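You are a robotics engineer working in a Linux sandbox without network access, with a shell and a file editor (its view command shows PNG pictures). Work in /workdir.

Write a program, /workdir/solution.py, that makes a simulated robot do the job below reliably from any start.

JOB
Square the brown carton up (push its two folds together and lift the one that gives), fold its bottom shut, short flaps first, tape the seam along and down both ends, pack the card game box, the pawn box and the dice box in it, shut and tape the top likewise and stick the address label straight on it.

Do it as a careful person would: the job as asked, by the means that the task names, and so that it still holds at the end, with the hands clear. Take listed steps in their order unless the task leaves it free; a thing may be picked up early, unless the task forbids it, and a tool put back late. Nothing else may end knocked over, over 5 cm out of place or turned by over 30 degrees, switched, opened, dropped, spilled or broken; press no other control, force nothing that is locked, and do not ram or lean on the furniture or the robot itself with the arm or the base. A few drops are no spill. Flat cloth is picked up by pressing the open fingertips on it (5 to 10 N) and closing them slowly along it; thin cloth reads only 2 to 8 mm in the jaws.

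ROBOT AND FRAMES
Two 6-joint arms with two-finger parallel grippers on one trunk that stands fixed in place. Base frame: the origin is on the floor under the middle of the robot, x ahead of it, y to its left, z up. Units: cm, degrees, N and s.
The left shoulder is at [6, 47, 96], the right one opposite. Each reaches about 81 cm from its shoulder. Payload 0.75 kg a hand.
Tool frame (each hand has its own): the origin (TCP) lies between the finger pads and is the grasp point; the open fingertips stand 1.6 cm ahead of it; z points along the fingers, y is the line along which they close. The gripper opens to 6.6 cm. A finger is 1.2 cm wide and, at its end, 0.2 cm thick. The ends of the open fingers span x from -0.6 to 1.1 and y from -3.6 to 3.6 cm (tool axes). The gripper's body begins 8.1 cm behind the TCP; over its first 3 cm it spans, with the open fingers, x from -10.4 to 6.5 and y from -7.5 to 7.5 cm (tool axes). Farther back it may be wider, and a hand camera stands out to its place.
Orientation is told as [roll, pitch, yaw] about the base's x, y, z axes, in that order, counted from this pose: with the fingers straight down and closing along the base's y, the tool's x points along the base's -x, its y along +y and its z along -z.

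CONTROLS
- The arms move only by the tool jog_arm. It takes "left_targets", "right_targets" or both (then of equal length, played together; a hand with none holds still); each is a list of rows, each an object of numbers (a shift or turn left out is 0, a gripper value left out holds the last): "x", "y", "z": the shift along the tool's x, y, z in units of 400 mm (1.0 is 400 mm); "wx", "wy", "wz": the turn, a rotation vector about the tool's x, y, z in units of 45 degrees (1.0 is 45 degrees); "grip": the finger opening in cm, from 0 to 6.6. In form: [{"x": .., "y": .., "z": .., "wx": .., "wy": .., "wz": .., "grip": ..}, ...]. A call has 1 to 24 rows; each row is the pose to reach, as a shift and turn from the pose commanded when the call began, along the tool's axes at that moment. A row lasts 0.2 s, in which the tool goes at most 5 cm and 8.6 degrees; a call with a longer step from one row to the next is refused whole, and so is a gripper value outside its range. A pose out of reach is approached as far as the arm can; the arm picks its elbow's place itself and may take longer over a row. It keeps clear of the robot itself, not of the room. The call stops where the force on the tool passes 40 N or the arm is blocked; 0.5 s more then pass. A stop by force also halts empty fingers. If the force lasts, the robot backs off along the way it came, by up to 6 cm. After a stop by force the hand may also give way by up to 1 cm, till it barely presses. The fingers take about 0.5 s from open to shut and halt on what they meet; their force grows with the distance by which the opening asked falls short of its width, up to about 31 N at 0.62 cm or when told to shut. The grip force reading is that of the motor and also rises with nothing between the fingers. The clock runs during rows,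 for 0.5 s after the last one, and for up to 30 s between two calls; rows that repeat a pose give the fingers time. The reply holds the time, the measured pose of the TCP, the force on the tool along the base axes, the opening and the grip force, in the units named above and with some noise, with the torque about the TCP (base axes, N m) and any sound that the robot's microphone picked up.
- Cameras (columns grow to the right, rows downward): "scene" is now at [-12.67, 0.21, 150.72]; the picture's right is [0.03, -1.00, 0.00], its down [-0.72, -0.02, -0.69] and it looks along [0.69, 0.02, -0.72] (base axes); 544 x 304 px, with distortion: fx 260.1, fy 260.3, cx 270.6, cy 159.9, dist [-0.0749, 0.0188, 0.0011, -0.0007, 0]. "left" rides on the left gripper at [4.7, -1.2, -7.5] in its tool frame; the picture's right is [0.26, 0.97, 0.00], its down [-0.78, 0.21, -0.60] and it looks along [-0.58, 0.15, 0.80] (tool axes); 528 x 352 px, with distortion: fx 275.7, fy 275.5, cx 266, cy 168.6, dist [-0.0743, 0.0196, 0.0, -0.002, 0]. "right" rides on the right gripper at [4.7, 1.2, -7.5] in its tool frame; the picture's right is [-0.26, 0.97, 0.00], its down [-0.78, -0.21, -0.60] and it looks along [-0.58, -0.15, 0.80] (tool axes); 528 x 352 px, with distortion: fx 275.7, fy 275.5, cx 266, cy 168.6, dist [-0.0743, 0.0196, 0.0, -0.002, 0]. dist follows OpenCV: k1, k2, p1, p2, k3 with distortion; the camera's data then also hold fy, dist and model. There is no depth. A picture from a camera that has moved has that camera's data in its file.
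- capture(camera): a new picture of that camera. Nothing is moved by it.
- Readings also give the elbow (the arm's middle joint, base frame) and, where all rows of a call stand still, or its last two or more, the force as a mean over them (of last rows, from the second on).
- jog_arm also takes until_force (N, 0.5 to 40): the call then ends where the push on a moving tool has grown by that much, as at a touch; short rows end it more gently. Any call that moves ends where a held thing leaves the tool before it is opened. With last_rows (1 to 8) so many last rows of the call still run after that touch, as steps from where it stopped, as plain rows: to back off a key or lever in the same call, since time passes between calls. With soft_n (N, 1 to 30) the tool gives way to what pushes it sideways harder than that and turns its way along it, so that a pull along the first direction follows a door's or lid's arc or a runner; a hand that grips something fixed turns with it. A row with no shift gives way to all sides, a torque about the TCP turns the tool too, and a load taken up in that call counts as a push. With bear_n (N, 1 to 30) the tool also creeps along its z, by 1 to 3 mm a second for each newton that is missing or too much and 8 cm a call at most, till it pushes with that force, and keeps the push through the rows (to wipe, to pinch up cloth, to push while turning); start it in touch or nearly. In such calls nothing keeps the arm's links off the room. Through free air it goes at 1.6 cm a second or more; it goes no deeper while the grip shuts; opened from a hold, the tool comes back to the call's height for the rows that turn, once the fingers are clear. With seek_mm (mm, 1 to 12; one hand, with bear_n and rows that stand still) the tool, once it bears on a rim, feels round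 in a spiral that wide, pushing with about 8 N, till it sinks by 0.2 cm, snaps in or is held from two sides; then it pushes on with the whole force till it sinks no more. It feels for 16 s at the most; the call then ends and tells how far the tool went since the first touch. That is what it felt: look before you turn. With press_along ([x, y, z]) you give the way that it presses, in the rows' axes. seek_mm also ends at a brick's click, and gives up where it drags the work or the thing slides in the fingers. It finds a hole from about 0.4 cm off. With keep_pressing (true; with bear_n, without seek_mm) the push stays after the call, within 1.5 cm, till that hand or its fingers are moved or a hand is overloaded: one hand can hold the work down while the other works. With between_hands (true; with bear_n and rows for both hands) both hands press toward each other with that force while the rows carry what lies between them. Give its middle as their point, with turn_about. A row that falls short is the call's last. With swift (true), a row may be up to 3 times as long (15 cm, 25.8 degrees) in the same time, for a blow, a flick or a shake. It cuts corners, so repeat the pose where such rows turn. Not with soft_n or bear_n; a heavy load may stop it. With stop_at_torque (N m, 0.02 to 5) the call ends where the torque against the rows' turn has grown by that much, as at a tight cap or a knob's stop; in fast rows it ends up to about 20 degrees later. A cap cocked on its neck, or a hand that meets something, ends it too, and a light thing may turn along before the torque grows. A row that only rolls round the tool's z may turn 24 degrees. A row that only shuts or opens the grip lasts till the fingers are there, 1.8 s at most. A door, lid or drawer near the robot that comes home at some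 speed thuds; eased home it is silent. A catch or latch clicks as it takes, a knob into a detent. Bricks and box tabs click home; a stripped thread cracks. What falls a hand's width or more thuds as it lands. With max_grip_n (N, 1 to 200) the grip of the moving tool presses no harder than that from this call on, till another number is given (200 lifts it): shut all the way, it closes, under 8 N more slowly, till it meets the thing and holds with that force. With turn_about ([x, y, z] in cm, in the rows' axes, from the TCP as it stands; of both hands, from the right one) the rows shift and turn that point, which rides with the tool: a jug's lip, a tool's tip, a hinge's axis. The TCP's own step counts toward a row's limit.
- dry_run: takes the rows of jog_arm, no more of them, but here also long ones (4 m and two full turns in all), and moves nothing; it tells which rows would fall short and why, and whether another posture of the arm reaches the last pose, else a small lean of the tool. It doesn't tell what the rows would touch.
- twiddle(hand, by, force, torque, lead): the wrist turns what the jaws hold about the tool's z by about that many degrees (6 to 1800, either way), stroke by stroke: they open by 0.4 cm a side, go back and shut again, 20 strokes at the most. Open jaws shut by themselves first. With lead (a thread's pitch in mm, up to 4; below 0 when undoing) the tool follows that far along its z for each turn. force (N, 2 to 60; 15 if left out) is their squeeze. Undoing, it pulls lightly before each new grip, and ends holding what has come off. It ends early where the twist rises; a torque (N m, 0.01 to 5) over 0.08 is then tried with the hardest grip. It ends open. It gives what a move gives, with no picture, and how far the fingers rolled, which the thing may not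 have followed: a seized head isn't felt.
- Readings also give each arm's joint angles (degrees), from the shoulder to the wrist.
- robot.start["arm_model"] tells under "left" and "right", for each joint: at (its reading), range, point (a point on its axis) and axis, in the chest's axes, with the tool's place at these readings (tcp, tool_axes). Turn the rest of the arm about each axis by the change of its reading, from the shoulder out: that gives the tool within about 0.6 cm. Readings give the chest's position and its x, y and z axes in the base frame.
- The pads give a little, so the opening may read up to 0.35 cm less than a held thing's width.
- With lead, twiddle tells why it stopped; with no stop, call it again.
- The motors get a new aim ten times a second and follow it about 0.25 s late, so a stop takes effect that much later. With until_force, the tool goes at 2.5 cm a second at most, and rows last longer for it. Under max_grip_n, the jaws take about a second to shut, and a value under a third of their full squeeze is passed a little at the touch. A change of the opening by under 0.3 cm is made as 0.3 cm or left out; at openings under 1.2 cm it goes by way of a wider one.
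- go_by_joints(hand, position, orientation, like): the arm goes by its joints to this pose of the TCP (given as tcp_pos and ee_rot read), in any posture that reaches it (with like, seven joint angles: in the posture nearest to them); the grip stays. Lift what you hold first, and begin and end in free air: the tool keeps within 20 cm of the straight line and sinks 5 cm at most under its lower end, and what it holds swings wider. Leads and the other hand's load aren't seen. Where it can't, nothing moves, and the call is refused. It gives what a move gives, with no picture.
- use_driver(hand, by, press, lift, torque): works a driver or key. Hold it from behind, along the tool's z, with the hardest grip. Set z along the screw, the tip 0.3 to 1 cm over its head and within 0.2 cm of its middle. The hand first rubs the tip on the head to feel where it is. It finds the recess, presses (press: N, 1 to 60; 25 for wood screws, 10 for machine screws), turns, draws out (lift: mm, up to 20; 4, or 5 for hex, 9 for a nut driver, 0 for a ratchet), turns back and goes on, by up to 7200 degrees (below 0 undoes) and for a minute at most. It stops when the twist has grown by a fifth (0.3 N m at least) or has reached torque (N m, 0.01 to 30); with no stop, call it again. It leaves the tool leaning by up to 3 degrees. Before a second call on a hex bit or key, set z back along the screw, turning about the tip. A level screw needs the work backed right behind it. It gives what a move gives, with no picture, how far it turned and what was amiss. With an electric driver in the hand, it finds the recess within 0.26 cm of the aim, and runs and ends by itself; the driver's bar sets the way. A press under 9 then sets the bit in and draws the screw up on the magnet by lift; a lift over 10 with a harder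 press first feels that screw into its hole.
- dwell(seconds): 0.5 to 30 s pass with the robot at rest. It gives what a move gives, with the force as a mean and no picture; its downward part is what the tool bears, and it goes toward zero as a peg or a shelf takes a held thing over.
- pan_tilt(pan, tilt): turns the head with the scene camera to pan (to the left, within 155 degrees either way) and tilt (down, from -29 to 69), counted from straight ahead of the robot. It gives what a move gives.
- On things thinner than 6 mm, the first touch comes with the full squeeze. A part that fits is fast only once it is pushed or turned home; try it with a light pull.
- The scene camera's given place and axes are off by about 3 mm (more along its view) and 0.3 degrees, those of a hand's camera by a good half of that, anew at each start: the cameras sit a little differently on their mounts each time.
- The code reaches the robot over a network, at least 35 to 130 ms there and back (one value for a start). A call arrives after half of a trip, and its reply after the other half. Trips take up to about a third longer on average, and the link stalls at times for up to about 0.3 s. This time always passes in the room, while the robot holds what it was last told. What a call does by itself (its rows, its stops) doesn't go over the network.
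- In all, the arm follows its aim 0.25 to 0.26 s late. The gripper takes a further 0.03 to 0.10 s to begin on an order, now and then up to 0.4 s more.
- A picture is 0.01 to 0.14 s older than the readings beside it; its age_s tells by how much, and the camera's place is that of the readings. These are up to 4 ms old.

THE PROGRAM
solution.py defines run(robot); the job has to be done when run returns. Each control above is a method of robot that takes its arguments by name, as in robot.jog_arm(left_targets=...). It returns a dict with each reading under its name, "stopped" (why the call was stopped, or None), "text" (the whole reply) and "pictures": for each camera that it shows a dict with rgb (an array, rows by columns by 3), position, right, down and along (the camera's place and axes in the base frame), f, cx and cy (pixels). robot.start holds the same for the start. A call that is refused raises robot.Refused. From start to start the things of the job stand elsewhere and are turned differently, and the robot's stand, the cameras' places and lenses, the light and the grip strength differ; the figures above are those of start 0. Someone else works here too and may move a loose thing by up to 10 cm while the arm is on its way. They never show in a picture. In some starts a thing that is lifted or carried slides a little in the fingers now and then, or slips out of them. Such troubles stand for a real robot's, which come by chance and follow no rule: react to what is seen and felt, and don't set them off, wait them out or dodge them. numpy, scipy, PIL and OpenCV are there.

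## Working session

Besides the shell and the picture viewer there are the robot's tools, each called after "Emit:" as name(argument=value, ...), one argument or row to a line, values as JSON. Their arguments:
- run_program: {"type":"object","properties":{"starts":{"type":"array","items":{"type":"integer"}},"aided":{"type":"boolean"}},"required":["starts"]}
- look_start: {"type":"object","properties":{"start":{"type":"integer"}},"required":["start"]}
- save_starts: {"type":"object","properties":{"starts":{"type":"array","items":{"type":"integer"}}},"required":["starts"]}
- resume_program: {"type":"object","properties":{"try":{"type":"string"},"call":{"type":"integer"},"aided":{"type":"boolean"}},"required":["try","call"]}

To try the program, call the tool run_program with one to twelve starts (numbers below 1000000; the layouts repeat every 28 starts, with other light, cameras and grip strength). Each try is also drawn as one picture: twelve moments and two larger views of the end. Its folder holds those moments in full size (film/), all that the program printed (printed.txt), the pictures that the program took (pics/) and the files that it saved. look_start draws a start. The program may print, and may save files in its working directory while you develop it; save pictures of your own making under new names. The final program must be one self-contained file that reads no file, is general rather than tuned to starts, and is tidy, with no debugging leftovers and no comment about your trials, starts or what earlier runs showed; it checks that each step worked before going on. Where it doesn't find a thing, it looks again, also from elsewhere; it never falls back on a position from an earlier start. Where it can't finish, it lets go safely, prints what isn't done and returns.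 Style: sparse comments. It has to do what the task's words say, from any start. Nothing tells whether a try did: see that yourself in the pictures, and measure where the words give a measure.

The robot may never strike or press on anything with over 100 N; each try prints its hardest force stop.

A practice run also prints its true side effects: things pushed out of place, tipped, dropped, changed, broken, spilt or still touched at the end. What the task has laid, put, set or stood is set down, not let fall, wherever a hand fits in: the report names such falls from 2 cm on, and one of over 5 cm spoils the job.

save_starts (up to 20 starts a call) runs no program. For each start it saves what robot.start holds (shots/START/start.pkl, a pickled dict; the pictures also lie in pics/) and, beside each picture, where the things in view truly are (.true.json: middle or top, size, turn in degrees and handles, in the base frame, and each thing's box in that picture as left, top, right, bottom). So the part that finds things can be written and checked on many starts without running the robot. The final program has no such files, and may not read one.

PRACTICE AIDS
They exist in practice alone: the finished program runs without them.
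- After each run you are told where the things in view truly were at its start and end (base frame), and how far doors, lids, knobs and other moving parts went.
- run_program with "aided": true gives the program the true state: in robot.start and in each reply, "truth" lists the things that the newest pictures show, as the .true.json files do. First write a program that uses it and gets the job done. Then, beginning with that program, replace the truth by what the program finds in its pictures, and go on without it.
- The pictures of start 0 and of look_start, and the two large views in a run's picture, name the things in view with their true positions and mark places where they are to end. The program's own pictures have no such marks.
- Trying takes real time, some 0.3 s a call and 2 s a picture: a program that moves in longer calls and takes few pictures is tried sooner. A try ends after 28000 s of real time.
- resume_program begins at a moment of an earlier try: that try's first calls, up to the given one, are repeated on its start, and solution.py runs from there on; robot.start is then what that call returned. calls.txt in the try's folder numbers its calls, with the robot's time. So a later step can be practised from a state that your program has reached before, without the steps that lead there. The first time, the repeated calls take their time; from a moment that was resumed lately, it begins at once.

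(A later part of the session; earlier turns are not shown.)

Emit:
run_program(
  starts=[87,88,89,90,91,92,93,94,95,96,97,98],
  aided=true,
)

```text
start 87: the program ran to its end; ended at 944 s after 565 calls; force stops 0; side effects: none; picture: runs/093_start87/film.png
truly, at the start (base frame, cm): brown carton middle [45.7, -15.3, 76.1], turned -76.0 degrees; card game box middle [31.8, 3.7, 77.0], turned -12.0 degrees; brown carton inside top [41.4, -16.4, 84.2], turned -76.0 degrees; pawn box middle [50.6, 2.4, 77.4], turned -6.0 degrees; dice box middle [36.0, 21.2, 76.9], turned 96.0 degrees; address label middle [56.5, 15.9, 83.4], turned -85.0 degrees; brown carton left bottom flap middle [36.5, -14.5, 76.7], turned to 0.0 degrees (shut 90.0, open 0.0); brown carton front bottom flap middle [36.9, -17.5, 76.1], turned to 0.0 degrees (shut 90.0, open 0.0); brown carton left wall middle [45.0, -12.3, 76.7], turned to 2.0 degrees (shut 90.0, open 0.0); label feeder middle [59.0, 16.1, 79.6], turned -85.0 degrees; brown carton back bottom flap middle [40.8, -33.0, 77.0], turned to 0.0 degrees (shut 90.0, open 0.0); packing board middle [50.4, -20.2, 75.4], turned -85.0 degrees; brown carton left top flap middle [53.4, -10.2, 76.7], turned to 0.0 degrees (shut 90.0, open 0.0); brown carton front top flap middle [54.6, -13.0, 76.1], turned to 0.0 degrees (shut 90.0, open 0.0); brown carton back wall middle [49.6, -30.8, 77.0], turned to 178.0 degrees (shut 90.0, open 0.0); brown carton back top flap middle [58.5, -28.5, 77.0], turned to 0.0 degrees (shut 90.0, open 0.0)
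truly, at the end (base frame, cm): brown carton middle [38.3, -19.8, 81.1], turned 147.0 degrees; address label middle [45.0, -9.8, 86.4], turned -123.0 degrees; blue tape gun middle [53.5, -52.0, 78.8], turned 13.0 degrees
truly, parts that move: brown carton left bottom flap turns from 90 (shut) to 0 (open) degrees: 0 at the start, 0 to 157.3 on the way, 89.8 at the end; brown carton front bottom flap turns from 90 (shut) to 0 (open) degrees: 0 at the start, 0 to 90.4 on the way, 90.1 at the end; brown carton left wall turns from 90 (shut) to 0 (open) degrees: 2 at the start, 2 to 135 on the way, 92 at the end; brown carton back bottom flap turns from 90 (shut) to 0 (open) degrees: 0 at the start, -2.3 to 90.4 on the way, 90.1 at the end; brown carton left top flap turns from 90 (shut) to 0 (open) degrees: 0 at the start, 0 to 155.5 on the way, 94.4 at the end; brown carton front top flap turns from 90 (shut) to 0 (open) degrees: 0 at the start, -4.1 to 90.4 on the way, 90.3 at the end; brown carton back wall turns from 90 (shut) to 0 (open) degrees: 178 at the start, 45 to 178 on the way, 87.9 at the end; brown carton back top flap turns from 90 (shut) to 0 (open) degrees: 0 at the start, -1.5 to 90.4 on the way, 90.4 at the end

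start 88: the program ran to its end; ended at 969 s after 575 calls; force stops 0; side effects: none; picture: runs/093_start88/film.png
truly, at the start (base frame, cm): brown carton middle [42.6, 0.4, 76.1], turned -86.0 degrees; card game box middle [26.3, 18.7, 77.0], turned 16.0 degrees; brown carton inside top [38.2, 0.1, 84.2], turned -86.0 degrees; pawn box middle [42.5, 17.9, 77.4], turned -83.0 degrees; dice box middle [30.6, 28.6, 76.9], turned 96.0 degrees; address label middle [51.8, 28.5, 83.4], turned -86.0 degrees; brown carton left bottom flap middle [33.7, 2.8, 76.7], turned to 0.0 degrees (shut 90.0, open 0.0); brown carton front bottom flap middle [33.5, -0.2, 76.1], turned to 0.0 degrees (shut 90.0, open 0.0); brown carton left wall middle [42.4, 3.4, 76.7], turned to 2.0 degrees (shut 90.0, open 0.0); brown carton back bottom flap middle [34.5, -16.2, 77.0], turned to 0.0 degrees (shut 90.0, open 0.0); label feeder middle [54.4, 28.7, 79.6], turned -86.0 degrees; packing board middle [45.1, -7.5, 75.4], turned -86.0 degrees; brown carton back wall middle [43.6, -15.6, 77.0], turned to 178.0 degrees (shut 90.0, open 0.0); brown carton left top flap middle [51.1, 3.9, 76.7], turned to 0.0 degrees (shut 90.0, open 0.0); brown carton front top flap middle [51.7, 1.0, 76.1], turned to 0.0 degrees (shut 90.0, open 0.0); brown carton back top flap middle [52.8, -15.0, 77.0], turned to 0.0 degrees (shut 90.0, open 0.0)
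truly, at the end (base frame, cm): brown carton middle [38.9, -19.9, 81.1], turned 147.0 degrees; address label middle [45.8, -9.7, 86.4], turned -122.0 degrees; blue tape gun middle [47.2, -38.7, 78.8], turned 18.0 degrees
truly, parts that move: brown carton left bottom flap turns from 90 (shut) to 0 (open) degrees: 0 at the start, 0 to 158.7 on the way, 89.8 at the end; brown carton front bottom flap turns from 90 (shut) to 0 (open) degrees: 0 at the start, 0 to 90.4 on the way, 90.1 at the end; brown carton left wall turns from 90 (shut) to 0 (open) degrees: 2 at the start, 2 to 135 on the way, 92.1 at the end; brown carton back bottom flap turns from 90 (shut) to 0 (open) degrees: 0 at the start, -2.4 to 90.5 on the way, 90.1 at the end; brown carton back wall turns from 90 (shut) to 0 (open) degrees: 178 at the start, 45 to 178 on the way, 87.9 at the end; brown carton left top flap turns from 90 (shut) to 0 (open) degrees: 0 at the start, 0 to 155 on the way, 93.9 at the end; brown carton front top flap turns from 90 (shut) to 0 (open) degrees: 0 at the start, -4.8 to 90.4 on the way, 90.3 at the end; brown carton back top flap turns from 90 (shut) to 0 (open) degrees: 0 at the start, -1.1 to 90.4 on the way, 90.4 at the end

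start 89: the program ran to its end; ended at 948 s after 567 calls; force stops 0; side effects: none; picture: runs/093_start89/film.png
truly, at the start (base frame, cm): brown carton middle [48.7, -11.5, 76.1], turned -91.0 degrees; card game box middle [31.7, 11.2, 77.0], turned -156.0 degrees; brown carton inside top [44.3, -11.5, 84.2], turned -91.0 degrees; pawn box middle [42.0, 9.6, 77.4], turned 151.0 degrees; dice box middle [29.0, 20.7, 76.9], turned -86.0 degrees; address label middle [52.6, 13.1, 83.4], turned -88.0 degrees; label feeder middle [55.2, 13.2, 79.6], turned -88.0 degrees; brown carton left bottom flap middle [40.0, -8.4, 76.7], turned to 0.0 degrees (shut 90.0, open 0.0); brown carton front bottom flap middle [39.6, -11.4, 76.1], turned to 0.0 degrees (shut 90.0, open 0.0); brown carton back bottom flap middle [39.4, -27.4, 77.0], turned to 0.0 degrees (shut 90.0, open 0.0); brown carton left wall middle [48.8, -8.5, 76.7], turned to 2.0 degrees (shut 90.0, open 0.0); packing board middle [44.8, -22.7, 75.4], turned -88.0 degrees; brown carton back wall middle [48.5, -27.5, 77.0], turned to 178.0 degrees (shut 90.0, open 0.0); brown carton left top flap middle [57.5, -8.6, 76.7], turned to 0.0 degrees (shut 90.0, open 0.0); brown carton front top flap middle [57.9, -11.7, 76.1], turned to 0.0 degrees (shut 90.0, open 0.0); brown carton back top flap middle [57.7, -27.6, 77.0], turned to 0.0 degrees (shut 90.0, open 0.0)
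truly, at the end (base frame, cm): brown carton middle [37.7, -20.0, 81.1], turned 147.0 degrees; address label middle [44.6, -9.8, 86.4], turned -123.0 degrees; blue tape gun middle [46.2, -54.3, 78.8], turned 13.0 degrees; brown carton front top flap middle [39.9, -16.6, 86.2], turned to 90.3 degrees (shut 90.0, open 0.0)
truly, parts that move: brown carton left bottom flap turns from 90 (shut) to 0 (open) degrees: 0 at the start, 0 to 158.2 on the way, 89.8 at the end; brown carton front bottom flap turns from 90 (shut) to 0 (open) degrees: 0 at the start, 0 to 90.4 on the way, 90 at the end; brown carton back bottom flap turns from 90 (shut) to 0 (open) degrees: 0 at the start, -2.8 to 90.4 on the way, 90 at the end; brown carton left wall turns from 90 (shut) to 0 (open) degrees: 2 at the start, 2 to 135 on the way, 92 at the end; brown carton back wall turns from 90 (shut) to 0 (open) degrees: 178 at the start, 45 to 178 on the way, 87.9 at the end; brown carton left top flap turns from 90 (shut) to 0 (open) degrees: 0 at the start, 0 to 158.2 on the way, 96 at the end; brown carton front top flap turns from 90 (shut) to 0 (open) degrees: 0 at the start, -9.6 to 90.5 on the way, 90.3 at the end; brown carton back top flap turns from 90 (shut) to 0 (open) degrees: 0 at the start, -0.9 to 90.4 on the way, 90.3 at the end

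start 90: the program ran to its end; ended at 843 s after 490 calls; force stops 0; side effects: none; picture: runs/093_start90/film.png
truly, at the start (base frame, cm): brown carton middle [44.6, -4.2, 76.1], turned -83.0 degrees; card game box middle [32.9, 15.3, 77.0], turned 49.0 degrees; brown carton inside top [40.2, -4.7, 84.2], turned -83.0 degrees; pawn box middle [43.5, 25.5, 77.4], turned 27.0 degrees; dice box middle [27.5, 28.3, 76.9], turned -156.0 degrees; address label middle [52.3, 24.4, 83.4], turned -83.0 degrees; brown carton left bottom flap middle [35.6, -2.2, 76.7], turned to 0.0 degrees (shut 90.0, open 0.0); brown carton front bottom flap middle [35.6, -5.3, 76.1], turned to 0.0 degrees (shut 90.0, open 0.0); brown carton left wall middle [44.3, -1.2, 76.7], turned to 2.0 degrees (shut 90.0, open 0.0); brown carton back bottom flap middle [37.4, -21.1, 77.0], turned to 0.0 degrees (shut 90.0, open 0.0); packing board middle [47.6, -11.9, 75.4], turned -83.0 degrees; brown carton back wall middle [46.5, -20.1, 77.0], turned to 178.0 degrees (shut 90.0, open 0.0); brown carton left top flap middle [53.0, -0.2, 76.7], turned to 0.0 degrees (shut 90.0, open 0.0); brown carton front top flap middle [53.7, -3.1, 76.1], turned to 0.0 degrees (shut 90.0, open 0.0); brown carton back top flap middle [55.6, -19.0, 77.0], turned to 0.0 degrees (shut 90.0, open 0.0); label feeder middle [54.9, 24.7, 79.6], turned -83.0 degrees
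truly, at the end (base frame, cm): brown carton middle [31.5, -32.7, 81.1], turned 149.0 degrees; card game box middle [38.2, -21.6, 77.7], turned 60.0 degrees; dice box middle [35.0, -26.7, 80.4], turned -125.0 degrees; address label middle [52.3, 24.4, 83.4], turned -83.0 degrees; brown carton front top flap middle [32.7, -30.8, 89.6], turned to 33.3 degrees (shut 90.0, open 0.0); brown carton left top flap middle [42.2, -29.3, 85.5], turned to 93.9 degrees (shut 90.0, open 0.0); brown carton right top flap middle [29.8, -22.3, 85.4], turned to 95.3 degrees (shut 90.0, open 0.0); brown carton front bottom flap middle [33.6, -29.2, 76.1], turned to 90.1 degrees (shut 90.0, open 0.0); brown carton right wall middle [26.4, -20.1, 81.1], turned to 92.0 degrees (shut 90.0, open 0.0); brown carton back top flap middle [41.1, -17.8, 90.0], turned to -19.5 degrees (shut 90.0, open 0.0); blue tape gun middle [50.9, -43.2, 78.8], turned 17.0 degrees; brown carton left bottom flap middle [42.1, -29.3, 76.5], turned to 89.8 degrees (shut 90.0, open 0.0)
truly, parts that move: brown carton left bottom flap turns from 90 (shut) to 0 (open) degrees: 0 at the start, 0 to 157.3 on the way, 89.8 at the end; brown carton front bottom flap turns from 90 (shut) to 0 (open) degrees: 0 at the start, -0.7 to 90.5 on the way, 90.1 at the end; brown carton left wall turns from 90 (shut) to 0 (open) degrees: 2 at the start, 2 to 135 on the way, 92 at the end; brown carton back bottom flap turns from 90 (shut) to 0 (open) degrees: 0 at the start, -2.4 to 90.4 on the way, 90.1 at the end; brown carton back wall turns from 90 (shut) to 0 (open) degrees: 178 at the start, 45 to 178 on the way, 88 at the end; brown carton left top flap turns from 90 (shut) to 0 (open) degrees: 0 at the start, 0 to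 155.1 on the way, 93.9 at the end; brown carton front top flap turns from 90 (shut) to 0 (open) degrees: 0 at the start, -4 to 57.5 on the way, 33.3 at the end; brown carton back top flap turns from 90 (shut) to 0 (open) degrees: 0 at the start, -19.5 to 15.6 on the way, -19.5 at the end

start 91: the program ran to its end; ended at 978 s after 570 calls; force stops 0; side effects: none; picture: runs/093_start91/film.png
truly, at the start (base frame, cm): brown carton middle [45.6, -5.2, 76.1], turned -84.0 degrees; card game box middle [30.2, 16.4, 77.0], turned 118.0 degrees; brown carton inside top [41.1, -5.6, 84.2], turned -84.0 degrees; pawn box middle [55.9, 10.7, 77.4], turned -96.0 degrees; dice box middle [30.1, 27.5, 76.9], turned -127.0 degrees; address label middle [53.9, 23.3, 83.4], turned -84.0 degrees; brown carton left bottom flap middle [36.6, -3.0, 76.7], turned to 0.0 degrees (shut 90.0, open 0.0); brown carton front bottom flap middle [36.5, -6.0, 76.1], turned to 0.0 degrees (shut 90.0, open 0.0); brown carton back bottom flap middle [38.0, -22.0, 77.0], turned to 0.0 degrees (shut 90.0, open 0.0); brown carton left wall middle [45.3, -2.2, 76.7], turned to 2.0 degrees (shut 90.0, open 0.0); packing board middle [48.3, -12.9, 75.4], turned -84.0 degrees; brown carton back wall middle [47.1, -21.1, 77.0], turned to 178.0 degrees (shut 90.0, open 0.0); label feeder middle [56.4, 23.5, 79.6], turned -84.0 degrees; brown carton left top flap middle [54.0, -1.3, 76.7], turned to 0.0 degrees (shut 90.0, open 0.0); brown carton front top flap middle [54.7, -4.3, 76.1], turned to 0.0 degrees (shut 90.0, open 0.0); brown carton back top flap middle [56.2, -20.2, 77.0], turned to 0.0 degrees (shut 90.0, open 0.0)
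truly, at the end (base frame, cm): brown carton middle [38.2, -20.0, 81.1], turned 148.0 degrees; address label middle [44.5, -9.6, 86.4], turned -121.0 degrees; blue tape gun middle [51.3, -44.7, 78.8], turned 18.0 degrees
truly, parts that move: brown carton left bottom flap turns from 90 (shut) to 0 (open) degrees: 0 at the start, 0 to 156.2 on the way, 89.8 at the end; brown carton front bottom flap turns from 90 (shut) to 0 (open) degrees: 0 at the start, 0 to 90.4 on the way, 90 at the end; brown carton back bottom flap turns from 90 (shut) to 0 (open) degrees: 0 at the start, -2.4 to 90.4 on the way, 90 at the end; brown carton left wall turns from 90 (shut) to 0 (open) degrees: 2 at the start, 2 to 135 on the way, 92.1 at the end; brown carton back wall turns from 90 (shut) to 0 (open) degrees: 178 at the start, 45 to 178 on the way, 87.9 at the end; brown carton left top flap turns from 90 (shut) to 0 (open) degrees: 0 at the start, 0 to 155 on the way, 94 at the end; brown carton front top flap turns from 90 (shut) to 0 (open) degrees: 0 at the start, -4.1 to 90.4 on the way, 90.3 at the end; brown carton back top flap turns from 90 (shut) to 0 (open) degrees: 0 at the start, -0.5 to 90.4 on the way, 90.4 at the end

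start 92: the program ran to its end; ended at 977 s after 574 calls; force stops 0; side effects: none; picture: runs/093_start92/film.png
truly, at the start (base frame, cm): card game box middle [39.5, 8.6, 77.0], turned 160.0 degrees; brown carton inside top [42.7, -9.7, 84.2], turned -94.0 degrees; pawn box middle [45.2, 25.8, 77.4], turned 166.0 degrees; dice box middle [33.2, 22.2, 76.9], turned -98.0 degrees; address label middle [59.9, 16.7, 83.4], turned -94.0 degrees; brown carton left bottom flap middle [38.6, -6.4, 76.7], turned to 0.0 degrees (shut 90.0, open 0.0); brown carton front bottom flap middle [38.0, -9.4, 76.1], turned to 0.0 degrees (shut 90.0, open 0.0); brown carton back bottom flap middle [37.0, -25.4, 77.0], turned to 0.0 degrees (shut 90.0, open 0.0); brown carton left wall middle [47.3, -7.0, 76.7], turned to 2.0 degrees (shut 90.0, open 0.0); brown carton back wall middle [46.1, -26.0, 77.0], turned to 178.0 degrees (shut 90.0, open 0.0); packing board middle [48.6, -18.1, 75.4], turned -94.0 degrees; label feeder middle [62.5, 16.5, 79.6], turned -94.0 degrees; brown carton left top flap middle [56.0, -7.6, 76.7], turned to 0.0 degrees (shut 90.0, open 0.0); brown carton front top flap middle [56.2, -10.6, 76.1], turned to 0.0 degrees (shut 90.0, open 0.0); brown carton back top flap middle [55.2, -26.6, 77.0], turned to 0.0 degrees (shut 90.0, open 0.0)
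truly, at the end (base frame, cm): brown carton middle [37.2, -20.9, 81.1], turned 149.0 degrees; address label middle [43.5, -11.1, 86.4], turned -120.0 degrees; blue tape gun middle [46.4, -49.5, 78.8], turned 9.0 degrees; brown carton front top flap middle [39.3, -17.5, 86.2], turned to 90.3 degrees (shut 90.0, open 0.0)
truly, parts that move: brown carton left bottom flap turns from 90 (shut) to 0 (open) degrees: 0 at the start, 0 to 158.1 on the way, 89.8 at the end; brown carton front bottom flap turns from 90 (shut) to 0 (open) degrees: 0 at the start, 0 to 90.5 on the way, 90.1 at the end; brown carton back bottom flap turns from 90 (shut) to 0 (open) degrees: 0 at the start, -2.8 to 90.4 on the way, 90.1 at the end; brown carton left wall turns from 90 (shut) to 0 (open) degrees: 2 at the start, 2 to 135 on the way, 92.1 at the end; brown carton back wall turns from 90 (shut) to 0 (open) degrees: 178 at the start, 45 to 178 on the way, 87.9 at the end; brown carton left top flap turns from 90 (shut) to 0 (open) degrees: 0 at the start, 0 to 156.1 on the way, 94.7 at the end; brown carton front top flap turns from 90 (shut) to 0 (open) degrees: 0 at the start, -4.8 to 90.5 on the way, 90.3 at the end; brown carton back top flap turns from 90 (shut) to 0 (open) degrees: 0 at the start, -0.4 to 90.4 on the way, 90.4 at the end

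start 93: the program ran to its end; ended at 1037 s after 614 calls; force stops 0; side effects: none; picture: runs/093_start93/film.png
truly, at the start (base frame, cm): card game box middle [34.3, 7.2, 77.0], turned 110.0 degrees; brown carton inside top [41.2, -16.0, 84.2], turned -94.0 degrees; pawn box middle [45.5, 5.0, 77.4], turned 143.0 degrees; dice box middle [39.0, 15.5, 76.9], turned -76.0 degrees; address label middle [58.7, 10.2, 83.4], turned -94.0 degrees; brown carton left bottom flap middle [37.1, -12.7, 76.7], turned to 0.0 degrees (shut 90.0, open 0.0); brown carton front bottom flap middle [36.5, -15.7, 76.1], turned to 0.0 degrees (shut 90.0, open 0.0); brown carton left wall middle [45.9, -13.4, 76.7], turned to 2.0 degrees (shut 90.0, open 0.0); brown carton back bottom flap middle [35.3, -31.6, 77.0], turned to 0.0 degrees (shut 90.0, open 0.0); packing board middle [47.0, -24.5, 75.4], turned -94.0 degrees; brown carton back wall middle [44.4, -32.3, 77.0], turned to 178.0 degrees (shut 90.0, open 0.0); brown carton left top flap middle [54.6, -14.0, 76.7], turned to 0.0 degrees (shut 90.0, open 0.0); brown carton front top flap middle [54.7, -17.1, 76.1], turned to 0.0 degrees (shut 90.0, open 0.0)
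truly, at the end (base frame, cm): brown carton middle [38.6, -19.8, 81.1], turned 147.0 degrees; address label middle [45.5, -9.7, 86.4], turned -122.0 degrees; blue tape gun middle [46.2, -56.7, 78.8], turned 12.0 degrees
truly, parts that move: brown carton left bottom flap turns from 90 (shut) to 0 (open) degrees: 0 at the start, 0 to 157.8 on the way, 89.7 at the end; brown carton front bottom flap turns from 90 (shut) to 0 (open) degrees: 0 at the start, 0 to 90.4 on the way, 90.1 at the end; brown carton left wall turns from 90 (shut) to 0 (open) degrees: 2 at the start, 2 to 135 on the way, 92.1 at the end; brown carton back bottom flap turns from 90 (shut) to 0 (open) degrees: 0 at the start, -2.7 to 90.5 on the way, 90.1 at the end; brown carton back wall turns from 90 (shut) to 0 (open) degrees: 178 at the start, 45 to 178 on the way, 87.9 at the end; brown carton left top flap turns from 90 (shut) to 0 (open) degrees: 0 at the start, 0 to 155.6 on the way, 94.5 at the end; brown carton front top flap turns from 90 (shut) to 0 (open) degrees: 0 at the start, -4.7 to 90.4 on the way, 90.3 at the end; brown carton back top flap turns from 90 (shut) to 0 (open) degrees: 0 at the start, -1.6 to 90.4 on the way, 90.4 at the end

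start 94: the program ran to its end; ended at 987 s after 567 calls; force stops 0; side effects: none; picture: runs/093_start94/film.png
truly, at the start (base frame, cm): brown carton middle [46.4, -7.9, 76.1], turned -79.0 degrees; card game box middle [32.8, 7.2, 77.0], turned -76.0 degrees; brown carton inside top [42.0, -8.8, 84.2], turned -79.0 degrees; pawn box middle [47.2, 8.3, 77.4], turned -99.0 degrees; dice box middle [30.6, 15.5, 76.9], turned 88.0 degrees; address label middle [52.0, 21.1, 83.4], turned -79.0 degrees; brown carton left bottom flap middle [37.3, -6.7, 76.7], turned to 0.0 degrees (shut 90.0, open 0.0); brown carton front bottom flap middle [37.5, -9.7, 76.1], turned to 0.0 degrees (shut 90.0, open 0.0); brown carton left wall middle [45.9, -5.0, 76.7], turned to 2.0 degrees (shut 90.0, open 0.0); brown carton back bottom flap middle [40.5, -25.4, 77.0], turned to 0.0 degrees (shut 90.0, open 0.0); packing board middle [49.9, -15.4, 75.4], turned -79.0 degrees; brown carton back wall middle [49.5, -23.6, 77.0], turned to 178.0 degrees (shut 90.0, open 0.0); brown carton left top flap middle [54.4, -3.3, 76.7], turned to 0.0 degrees (shut 90.0, open 0.0); brown carton front top flap middle [55.4, -6.2, 76.1], turned to 0.0 degrees (shut 90.0, open 0.0); brown carton back top flap middle [58.4, -21.9, 77.0], turned to 0.0 degrees (shut 90.0, open 0.0); label feeder middle [54.5, 21.6, 79.6], turned -79.0 degrees
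truly, at the end (base frame, cm): brown carton middle [36.9, -20.1, 81.1], turned 145.0 degrees; address label middle [43.8, -10.0, 86.4], turned -124.0 degrees; brown carton front top flap middle [39.2, -16.8, 86.2], turned to 90.3 degrees (shut 90.0, open 0.0)
truly, parts that move: brown carton left bottom flap turns from 90 (shut) to 0 (open) degrees: 0 at the start, 0 to 159.1 on the way, 89.8 at the end; brown carton front bottom flap turns from 90 (shut) to 0 (open) degrees: 0 at the start, 0 to 90.4 on the way, 90 at the end; brown carton left wall turns from 90 (shut) to 0 (open) degrees: 2 at the start, 2 to 135 on the way, 92.1 at the end; brown carton back bottom flap turns from 90 (shut) to 0 (open) degrees: 0 at the start, -2.4 to 90.5 on the way, 90 at the end; brown carton back wall turns from 90 (shut) to 0 (open) degrees: 178 at the start, 45 to 178 on the way, 87.9 at the end; brown carton left top flap turns from 90 (shut) to 0 (open) degrees: 0 at the start, 0 to 158.2 on the way, 96.1 at the end; brown carton front top flap turns from 90 (shut) to 0 (open) degrees: 0 at the start, -4.6 to 90.4 on the way, 90.3 at the end; brown carton back top flap turns from 90 (shut) to 0 (open) degrees: 0 at the start, -0.9 to 90.5 on the way, 90.4 at the end

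start 95: the program ran to its end; ended at 947 s after 564 calls; force stops 0; side effects: none; picture: runs/093_start95/film.png
truly, at the start (base frame, cm): brown carton middle [43.6, -15.0, 76.1], turned -96.0 degrees; card game box middle [35.1, 3.6, 77.0], turned -93.0 degrees; brown carton inside top [39.2, -14.5, 84.2], turned -96.0 degrees; pawn box middle [48.6, -0.7, 77.4], turned 92.0 degrees; dice box middle [33.7, 21.3, 76.9], turned -85.0 degrees; address label middle [57.6, 11.1, 83.4], turned -96.0 degrees; brown carton left bottom flap middle [35.3, -11.0, 76.7], turned to 0.0 degrees (shut 90.0, open 0.0); brown carton front bottom flap middle [34.5, -13.9, 76.1], turned to 0.0 degrees (shut 90.0, open 0.0); brown carton left wall middle [43.9, -12.0, 76.7], turned to 2.0 degrees (shut 90.0, open 0.0); packing board middle [44.7, -23.1, 75.4], turned -96.0 degrees; brown carton back bottom flap middle [32.7, -29.8, 77.0], turned to 0.0 degrees (shut 90.0, open 0.0); brown carton back wall middle [41.8, -30.9, 77.0], turned to 178.0 degrees (shut 90.0, open 0.0); brown carton left top flap middle [52.6, -13.0, 76.7], turned to 0.0 degrees (shut 90.0, open 0.0); brown carton front top flap middle [52.7, -16.0, 76.1], turned to 0.0 degrees (shut 90.0, open 0.0); brown carton back top flap middle [50.9, -31.9, 77.0], turned to 0.0 degrees (shut 90.0, open 0.0); label feeder middle [60.2, 10.8, 79.6], turned -96.0 degrees
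truly, at the end (base frame, cm): brown carton middle [38.1, -19.7, 81.1], turned 147.0 degrees; address label middle [44.9, -9.6, 86.4], turned -123.0 degrees; blue tape gun middle [41.7, -54.5, 78.8], turned 4.0 degrees; brown carton front top flap middle [40.3, -16.3, 86.2], turned to 90.3 degrees (shut 90.0, open 0.0)
truly, parts that move: brown carton left bottom flap turns from 90 (shut) to 0 (open) degrees: 0 at the start, 0 to 158.4 on the way, 89.8 at the end; brown carton front bottom flap turns from 90 (shut) to 0 (open) degrees: 0 at the start, 0 to 90.5 on the way, 90.1 at the end; brown carton left wall turns from 90 (shut) to 0 (open) degrees: 2 at the start, 2 to 135 on the way, 92 at the end; brown carton back bottom flap turns from 90 (shut) to 0 (open) degrees: 0 at the start, -2.6 to 90.5 on the way, 90.1 at the end; brown carton back wall turns from 90 (shut) to 0 (open) degrees: 178 at the start, 45 to 178 on the way, 88 at the end; brown carton left top flap turns from 90 (shut) to 0 (open) degrees: 0 at the start, 0 to 157.3 on the way, 95.5 at the end; brown carton front top flap turns from 90 (shut) to 0 (open) degrees: 0 at the start, -4.3 to 90.5 on the way, 90.3 at the end; brown carton back top flap turns from 90 (shut) to 0 (open) degrees: 0 at the start, -1.8 to 90.4 on the way, 90.4 at the end

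start 96: the program ran to its end; ended at 1020 s after 652 calls; force stops 0; side effects: none; picture: runs/093_start96/film.png
truly, at the start (base frame, cm): card game box middle [39.0, 18.5, 77.0], turned 134.0 degrees; brown carton inside top [44.8, -1.1, 84.2], turned -100.0 degrees; pawn box middle [62.6, 11.6, 77.4], turned 72.0 degrees; dice box middle [42.9, 33.7, 76.9], turned 110.0 degrees; address label middle [64.7, 23.4, 83.4], turned -100.0 degrees; brown carton back bottom flap middle [37.4, -16.0, 77.0], turned to 0.0 degrees (shut 90.0, open 0.0); brown carton front bottom flap middle [40.2, -0.3, 76.1], turned to 0.0 degrees (shut 90.0, open 0.0); brown carton left bottom flap middle [41.1, 2.6, 76.7], turned to 0.0 degrees (shut 90.0, open 0.0); brown carton back wall middle [46.4, -17.6, 77.0], turned to 178.0 degrees (shut 90.0, open 0.0); packing board middle [49.8, -10.0, 75.4], turned -100.0 degrees; brown carton left wall middle [49.7, 1.1, 76.7], turned to 2.0 degrees (shut 90.0, open 0.0); brown carton back top flap middle [55.4, -19.1, 77.0], turned to 0.0 degrees (shut 90.0, open 0.0); brown carton front top flap middle [58.2, -3.4, 76.1], turned to 0.0 degrees (shut 90.0, open 0.0); brown carton left top flap middle [58.3, -0.4, 76.7], turned to 0.0 degrees (shut 90.0, open 0.0); label feeder middle [67.3, 22.9, 79.6], turned -100.0 degrees; blue tape gun middle [43.8, -41.1, 78.8], turned 0.0 degrees
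truly, at the end (base frame, cm): brown carton middle [37.9, -19.8, 81.1], turned 147.0 degrees; address label middle [44.5, -9.6, 86.4], turned -123.0 degrees; blue tape gun middle [45.2, -41.5, 78.8], turned -2.0 degrees; brown carton front top flap middle [40.2, -16.3, 86.2], turned to 90.3 degrees (shut 90.0, open 0.0)
truly, parts that move: brown carton back bottom flap turns from 90 (shut) to 0 (open) degrees: 0 at the start, -2.3 to 90.4 on the way, 90.1 at the end; brown carton front bottom flap turns from 90 (shut) to 0 (open) degrees: 0 at the start, 0 to 90.4 on the way, 90.1 at the end; brown carton left bottom flap turns from 90 (shut) to 0 (open) degrees: 0 at the start, 0 to 157.5 on the way, 89.8 at the end; brown carton back wall turns from 90 (shut) to 0 (open) degrees: 178 at the start, 45 to 178 on the way, 87.9 at the end; brown carton left wall turns from 90 (shut) to 0 (open) degrees: 2 at the start, 2 to 135 on the way, 92.1 at the end; brown carton back top flap turns from 90 (shut) to 0 (open) degrees: 0 at the start, -1.5 to 90.4 on the way, 90.4 at the end; brown carton front top flap turns from 90 (shut) to 0 (open) degrees: 0 at the start, -4.3 to 90.4 on the way, 90.3 at the end; brown carton left top flap turns from 90 (shut) to 0 (open) degrees: 0 at the start, 0 to 157.8 on the way, 95.8 at the end

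start 97: the program ran to its end; ended at 983 s after 578 calls; force stops 0; side effects: none; picture: runs/093_start97/film.png
truly, at the start (base frame, cm): brown carton middle [47.4, -6.3, 76.1], turned -101.0 degrees; card game box middle [38.4, 14.0, 77.0], turned -151.0 degrees; brown carton inside top [43.1, -5.4, 84.2], turned -101.0 degrees; pawn box middle [51.8, 14.3, 77.4], turned -88.0 degrees; dice box middle [43.5, 24.8, 76.9], turned 152.0 degrees; address label middle [63.3, 18.8, 83.4], turned -101.0 degrees; brown carton left bottom flap middle [39.4, -1.7, 76.7], turned to 0.0 degrees (shut 90.0, open 0.0); brown carton front bottom flap middle [38.5, -4.6, 76.1], turned to 0.0 degrees (shut 90.0, open 0.0); brown carton back bottom flap middle [35.5, -20.3, 77.0], turned to 0.0 degrees (shut 90.0, open 0.0); brown carton left wall middle [48.0, -3.3, 76.7], turned to 2.0 degrees (shut 90.0, open 0.0); brown carton back wall middle [44.5, -22.0, 77.0], turned to 178.0 degrees (shut 90.0, open 0.0); packing board middle [47.9, -14.5, 75.4], turned -101.0 degrees; label feeder middle [65.9, 18.3, 79.6], turned -101.0 degrees; brown carton left top flap middle [56.6, -4.9, 76.7], turned to 0.0 degrees (shut 90.0, open 0.0); brown carton front top flap middle [56.4, -7.9, 76.1], turned to 0.0 degrees (shut 90.0, open 0.0); brown carton back top flap middle [53.5, -23.6, 77.0], turned to 0.0 degrees (shut 90.0, open 0.0)
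truly, at the end (base frame, cm): brown carton middle [38.1, -20.1, 81.1], turned 149.0 degrees; address label middle [44.4, -9.7, 86.4], turned -121.0 degrees; blue tape gun middle [42.3, -45.1, 78.8], turned 4.0 degrees; brown carton front top flap middle [40.2, -16.6, 86.2], turned to 90.3 degrees (shut 90.0, open 0.0)
truly, parts that move: brown carton left bottom flap turns from 90 (shut) to 0 (open) degrees: 0 at the start, 0 to 157.4 on the way, 89.8 at the end; brown carton front bottom flap turns from 90 (shut) to 0 (open) degrees: 0 at the start, 0 to 90.4 on the way, 90.1 at the end; brown carton back bottom flap turns from 90 (shut) to 0 (open) degrees: 0 at the start, -2.3 to 90.4 on the way, 90.1 at the end; brown carton left wall turns from 90 (shut) to 0 (open) degrees: 2 at the start, 2 to 135 on the way, 92.1 at the end; brown carton back wall turns from 90 (shut) to 0 (open) degrees: 178 at the start, 45 to 178 on the way, 87.9 at the end; brown carton left top flap turns from 90 (shut) to 0 (open) degrees: 0 at the start, 0 to 153.8 on the way, 93.3 at the end; brown carton front top flap turns from 90 (shut) to 0 (open) degrees: 0 at the start, -3.9 to 90.4 on the way, 90.3 at the end; brown carton back top flap turns from 90 (shut) to 0 (open) degrees: 0 at the start, -1.5 to 90.4 on the way, 90.1 at the end

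start 98: the program ran to its end; ended at 973 s after 558 calls; force stops 0; side effects: none; picture: runs/093_start98/film.png
truly, at the start (base frame, cm): card game box middle [38.0, 4.1, 77.0], turned -23.0 degrees; brown carton inside top [42.5, -14.4, 84.2], turned -97.0 degrees; pawn box middle [54.1, 0.4, 77.4], turned 136.0 degrees; dice box middle [32.2, 16.8, 76.9], turned 32.0 degrees; address label middle [58.3, 11.8, 83.4], turned -97.0 degrees; brown carton back wall middle [45.0, -30.8, 77.0], turned to 178.0 degrees (shut 90.0, open 0.0); brown carton back bottom flap middle [35.9, -29.7, 77.0], turned to 0.0 degrees (shut 90.0, open 0.0); brown carton left bottom flap middle [38.6, -10.9, 76.7], turned to 0.0 degrees (shut 90.0, open 0.0); packing board middle [45.1, -22.4, 75.4], turned -97.0 degrees; brown carton back top flap middle [54.0, -31.9, 77.0], turned to 0.0 degrees (shut 90.0, open 0.0); brown carton front bottom flap middle [37.8, -13.8, 76.1], turned to 0.0 degrees (shut 90.0, open 0.0); brown carton left wall middle [47.2, -11.9, 76.7], turned to 2.0 degrees (shut 90.0, open 0.0); label feeder middle [60.8, 11.5, 79.6], turned -97.0 degrees; brown carton front top flap middle [56.0, -16.0, 76.1], turned to 0.0 degrees (shut 90.0, open 0.0); brown carton left top flap middle [55.9, -13.0, 76.7], turned to 0.0 degrees (shut 90.0, open 0.0); blue tape gun middle [40.7, -53.7, 78.8], turned 3.0 degrees
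truly, at the end (base frame, cm): brown carton middle [36.8, -19.8, 81.1], turned 144.0 degrees; address label middle [44.0, -10.3, 86.4], turned -126.0 degrees; blue tape gun middle [41.4, -54.1, 78.8], turned 5.0 degrees
truly, parts that move: brown carton back wall turns from 90 (shut) to 0 (open) degrees: 178 at the start, 45 to 178 on the way, 87.9 at the end; brown carton back bottom flap turns from 90 (shut) to 0 (open) degrees: 0 at the start, -2.5 to 90.4 on the way, 90 at the end; brown carton left bottom flap turns from 90 (shut) to 0 (open) degrees: 0 at the start, 0 to 157.7 on the way, 89.8 at the end; brown carton back top flap turns from 90 (shut) to 0 (open) degrees: 0 at the start, -1.9 to 90.4 on the way, 90.3 at the end; brown carton front bottom flap turns from 90 (shut) to 0 (open) degrees: 0 at the start, 0 to 90.4 on the way, 90 at the end; brown carton left wall turns from 90 (shut) to 0 (open) degrees: 2 at the start, 2 to 135 on the way, 92.1 at the end; brown carton front top flap turns from 90 (shut) to 0 (open) degrees: 0 at the start, -4 to 90.5 on the way, 90.3 at the end; brown carton left top flap turns from 90 (shut) to 0 (open) degrees: 0 at the start, 0 to 155.8 on the way, 94.5 at the end
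```

```bash
cd /workdir; ./lqq 093 2>&1 | grep -v "see .* box q0.9\|see tape gun q0.[89]" | cut -c1-200 | head -70; ./knocks 093 2>&1 | cut -c1-200 | head; grep -h "handle [0-9]" runs/093_start*/log.txt | awk '{printf "%s ", $NF}'; echo; ./lg 093_start90 | sed -n '/^\[42[0-9]\]/,$p' | cut -c1-190
```

```text
runs/093_start87
[132] handle 2.21
[233] see card game box q0.67 err [-0.3 -0.5] 0 
[440] handle 2.01
[558] ALL DONE
runs/093_start88
[134] handle 2.27
[448] handle 2.5
[567] ALL DONE
runs/093_start89
[62] see [42 -12.7 89] yaw -57.0 th 92.7 [35 35 0 0] q0.87 err [-0.3 -0.1] 2.6 th+2 [1 -6 -1 -0]
[133] handle 2.23
[447] handle 2.24
[563] ALL DONE
runs/093_start90
[18] see pawn box q0.89 err [-0 -0] -4 
[76] crease 2.05 1.5
[133] handle 2.23
[243] see card game box NONE q0.00
[243] PRINT the card game box has moved; trying again
[313] see pawn box q0.87 err [-1 1.5] -3 
[313] PRINT the pawn box has moved; trying again
[325] see pawn box q0.88 err [-0.7 1.1] -3 
[362] inside 971
[477] PRINT the carton has moved; trying again
[482] PRINT the right arm has no posture for the work at [41 -17 98]; trying again
[486] PRINT the right arm has no posture for the work at [41 -17 98]; trying again
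[490] Traceback (most recent call last):
@run @experiment @close_end @insist @seal @fold_long_flaps @swivel @reach <run_path>.Failed: the right arm has no posture for the work at [41 -17 98]
runs/093_start91
[18] see label q1.00 err [-0.5 -0] 0 
[62] see [42.5 -14 89] yaw -57.7 th 93.1 [35 35 0 0] q0.86 err [-0.4 -0.1] 3.2 th+2 [-2 -3 -1 -0]
[132] handle 2.38
[448] handle 2.21
[566] ALL DONE
runs/093_start92
[18] see label q1.00 err [0.5 0] 0 
[62] see [41.5 -13.5 89] yaw -55.9 th 94.1 [35 35 0 0] q0.83 err [-0.8 -0.3] 3.2 th+2 [-3 -5 -1 0]
[132] handle 2.02
[448] handle 2.0
[568] ALL DONE
runs/093_start93
[133] handle 2.02
[258] pawn box relay right [34 3 75.9] 85.0 [0 -30 -0] [-0.5 0 2.29]
[436] handle 0.85
[454] PRINT the tape gun slipped out of the fingers; trying again
[491] handle 2.02
[499] far f5.6 y-0.3 (-18.8,0.8,2.0)S (12.7,-0.9,-4.3) (12.6,-0.2,-4.3)R (12.6,0.2,-1.7) (12.6,-0.0,-1.5)R
[609] ALL DONE
runs/093_start94
[18] see pawn box q0.87 err [0 0.2] 5 
[54] see [42.4 -13.6 89] yaw -57.6 th 102.5 [0 0 0 0] q0.96 err [-0.3 0.1] 2.8 th+2 [0 0 -1 0]
[57] see [42.4 -13.6 89] yaw -57.7 th 102.4 [0 0 0 0] q0.96 err [-0.4 0.1] 2.7 th+2 [0 0 -1 0]
[62] see [41.3 -12.8 89] yaw -56.2 th 94.4 [35 35 0 0] q0.83 err [-0.9 0.1] 3.3 th+4 [-4 -5 -1 0]
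[73] see [42.1 -13 89] yaw -56.9 th 92.4 [66 60 0 0] q0.96 err [-0.4 0] 2.5 th+2 [-0 -4 -1 0]
[134] handle 2.06
[227] see card game box NONE q0.00
[227] PRINT the card game box has moved; trying again
[398] crease 2.03 1.9
[446] handle 2.02
[563] ALL DONE
runs/093_start95
[135] handle 2.05
[263] pawn box relay right [34 3 75.9] 25.0 [0 -30 -0] [-0.5 0 2.29]
[441] handle 2.03
[559] ALL DONE
runs/093_start96
[136] handle 2.24
[247] see card game box q0.55 err [1.6 -1.3] -89 
[247] PRINT the card game box has moved; trying again
093_start88 23 pawn box [0.1 0.6 0. ] set_up insist square_up
2.21 2.01 2.27 2.5 2.23 2.24 2.23 2.38 2.21 2.02 2.0 2.02 0.85 2.02 2.06 2.02 2.05 2.03 2.24 2.08 2.23 2.25 2.0 2.0 
[421] see [43.1 -14.4 81.2] yaw -61.9 th 91.5 [0 0 0 0] q0.87 err [0.1 -0.2] -1.7 th-0 [0 0 1 -0]
[426] see [42.8 -14.4 81.2] yaw -59.9 th 91.7 [35 35 0 0] q0.77 err [-0.2 -0.1] -0.1 th-0 [1 -2 1 -0]
[428] C [43.1 -14.3 81.2] yaw -59.7 th 92.0 [52 55 -1 0]
[435] see [42.9 -14.5 81.2] yaw -59.9 th 92.4 [66 63 0 0] q0.96 err [-0.2 -0.3] -0.4 th+0 [2 -3 1 -0]
[437] see [42.9 -14.6 81.2] yaw -59.8 th 92.4 [66 63 0 0] q0.96 err [-0.1 -0.3] -0.1 th+0 [2 -3 1 -0]
[440] crease 2.07 4.3
[444] see [42.5 -14.2 81.2] yaw -59.3 th 92.4 [94 63 0 0] q0.95 
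[446] see [42.5 -14.3 81.2] yaw -59.5 th 92.4 [94 63 0 0] q0.89 err [-0.3 -0.3] 0.6 th+0 [-0 -2 1 -0]
[448] STOPPED jog_arm stopped in row 2 (right hand): the held thing left the tool; the commanded pose is now the measured one
[449] crease 1.96 4.0
[454] see [42.7 -14.6 81.2] yaw -59.9 th 92.4 [94 94 0 0] q0.96 err [-0.2 -0.2] 0.5 th+0 [-0 -2 1 -0]
[456] see [42.7 -14.6 81.2] yaw -59.9 th 92.4 [94 94 0 0] q0.90 err [-0.2 -0.2] 0.4 th+0 [-0 -2 1 -0]
[458] r tip [35.6 -18.7 91.6] miss [-0.1 0 0.2 -0 -0 -0.1] F [0.8 0.1 4.6] w 0.23
[464] see [42.8 -14.5 81.2] yaw -32.2 th 92.4 [94 94 0 0] q0.96 
[468] see [42.8 -14.5 81.2] yaw -32.2 th 92.4 [94 94 0 0] q0.96 err [-0.1 -0.2] 0.4 th+0 [-0 -1 1 -0]
[473] see [42.6 -15 81.2] yaw -32.4 th 92.4 [94 94 18 36] q0.93 err [-0.1 -0] 0.1 th+0 [-0 -1 2 -1]
[477] see [37.1 -22.6 81.2] yaw -20.4 th 92.4 [94 94 90 90] q0.89 err [-0.4 -0.3] -0.1 th+0 [0 -1 84 33]
[477] PRINT the carton has moved; trying again
[477] at seal fold_long_flaps watch_carton
[482] scores [np.float64(2165.0), np.float64(2467.0), np.float64(2487.0), np.float64(2294.0), np.float64(2175.0)]
[482] see [36.4 -25.7 81.2] yaw -29.9 th 92.4 [94 94 -9 36] q0.87 err [-0.1 -0.3] 0.6 th+0 [0 -1 10 3]
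[482] PRINT the right arm has no posture for the work at [41 -17 98]; trying again
[482] at seal fold_long_flaps swivel reach
[486] scores [np.float64(2569.0), np.float64(2515.0), np.float64(2533.0), np.float64(2326.0), np.float64(2492.0)]
[486] see [36.4 -25.7 81.2] yaw -29.9 th 92.4 [94 94 -9 36] q0.87 err [-0.2 -0.3] 0.6 th+0 [0 -1 10 3]
[486] PRINT the right arm has no posture for the work at [41 -17 98]; trying again
[486] at seal fold_long_flaps swivel reach
[490] scores [np.float64(2571.0), np.float64(2519.0), np.float64(2535.0), np.float64(2314.0), np.float64(2496.0)]
[490] see [36.4 -25.7 81.2] yaw -29.9 th 92.4 [94 94 -9 36] q0.87 err [-0.2 -0.3] 0.6 th+0 [0 -1 10 3]
[490] Traceback (most recent call last):
@run @experiment @close_end @insist @seal @fold_long_flaps @swivel @reach <run_path>.Failed: the right arm has no posture for the work at [41 -17 98]
[490] real time 1710.76
```

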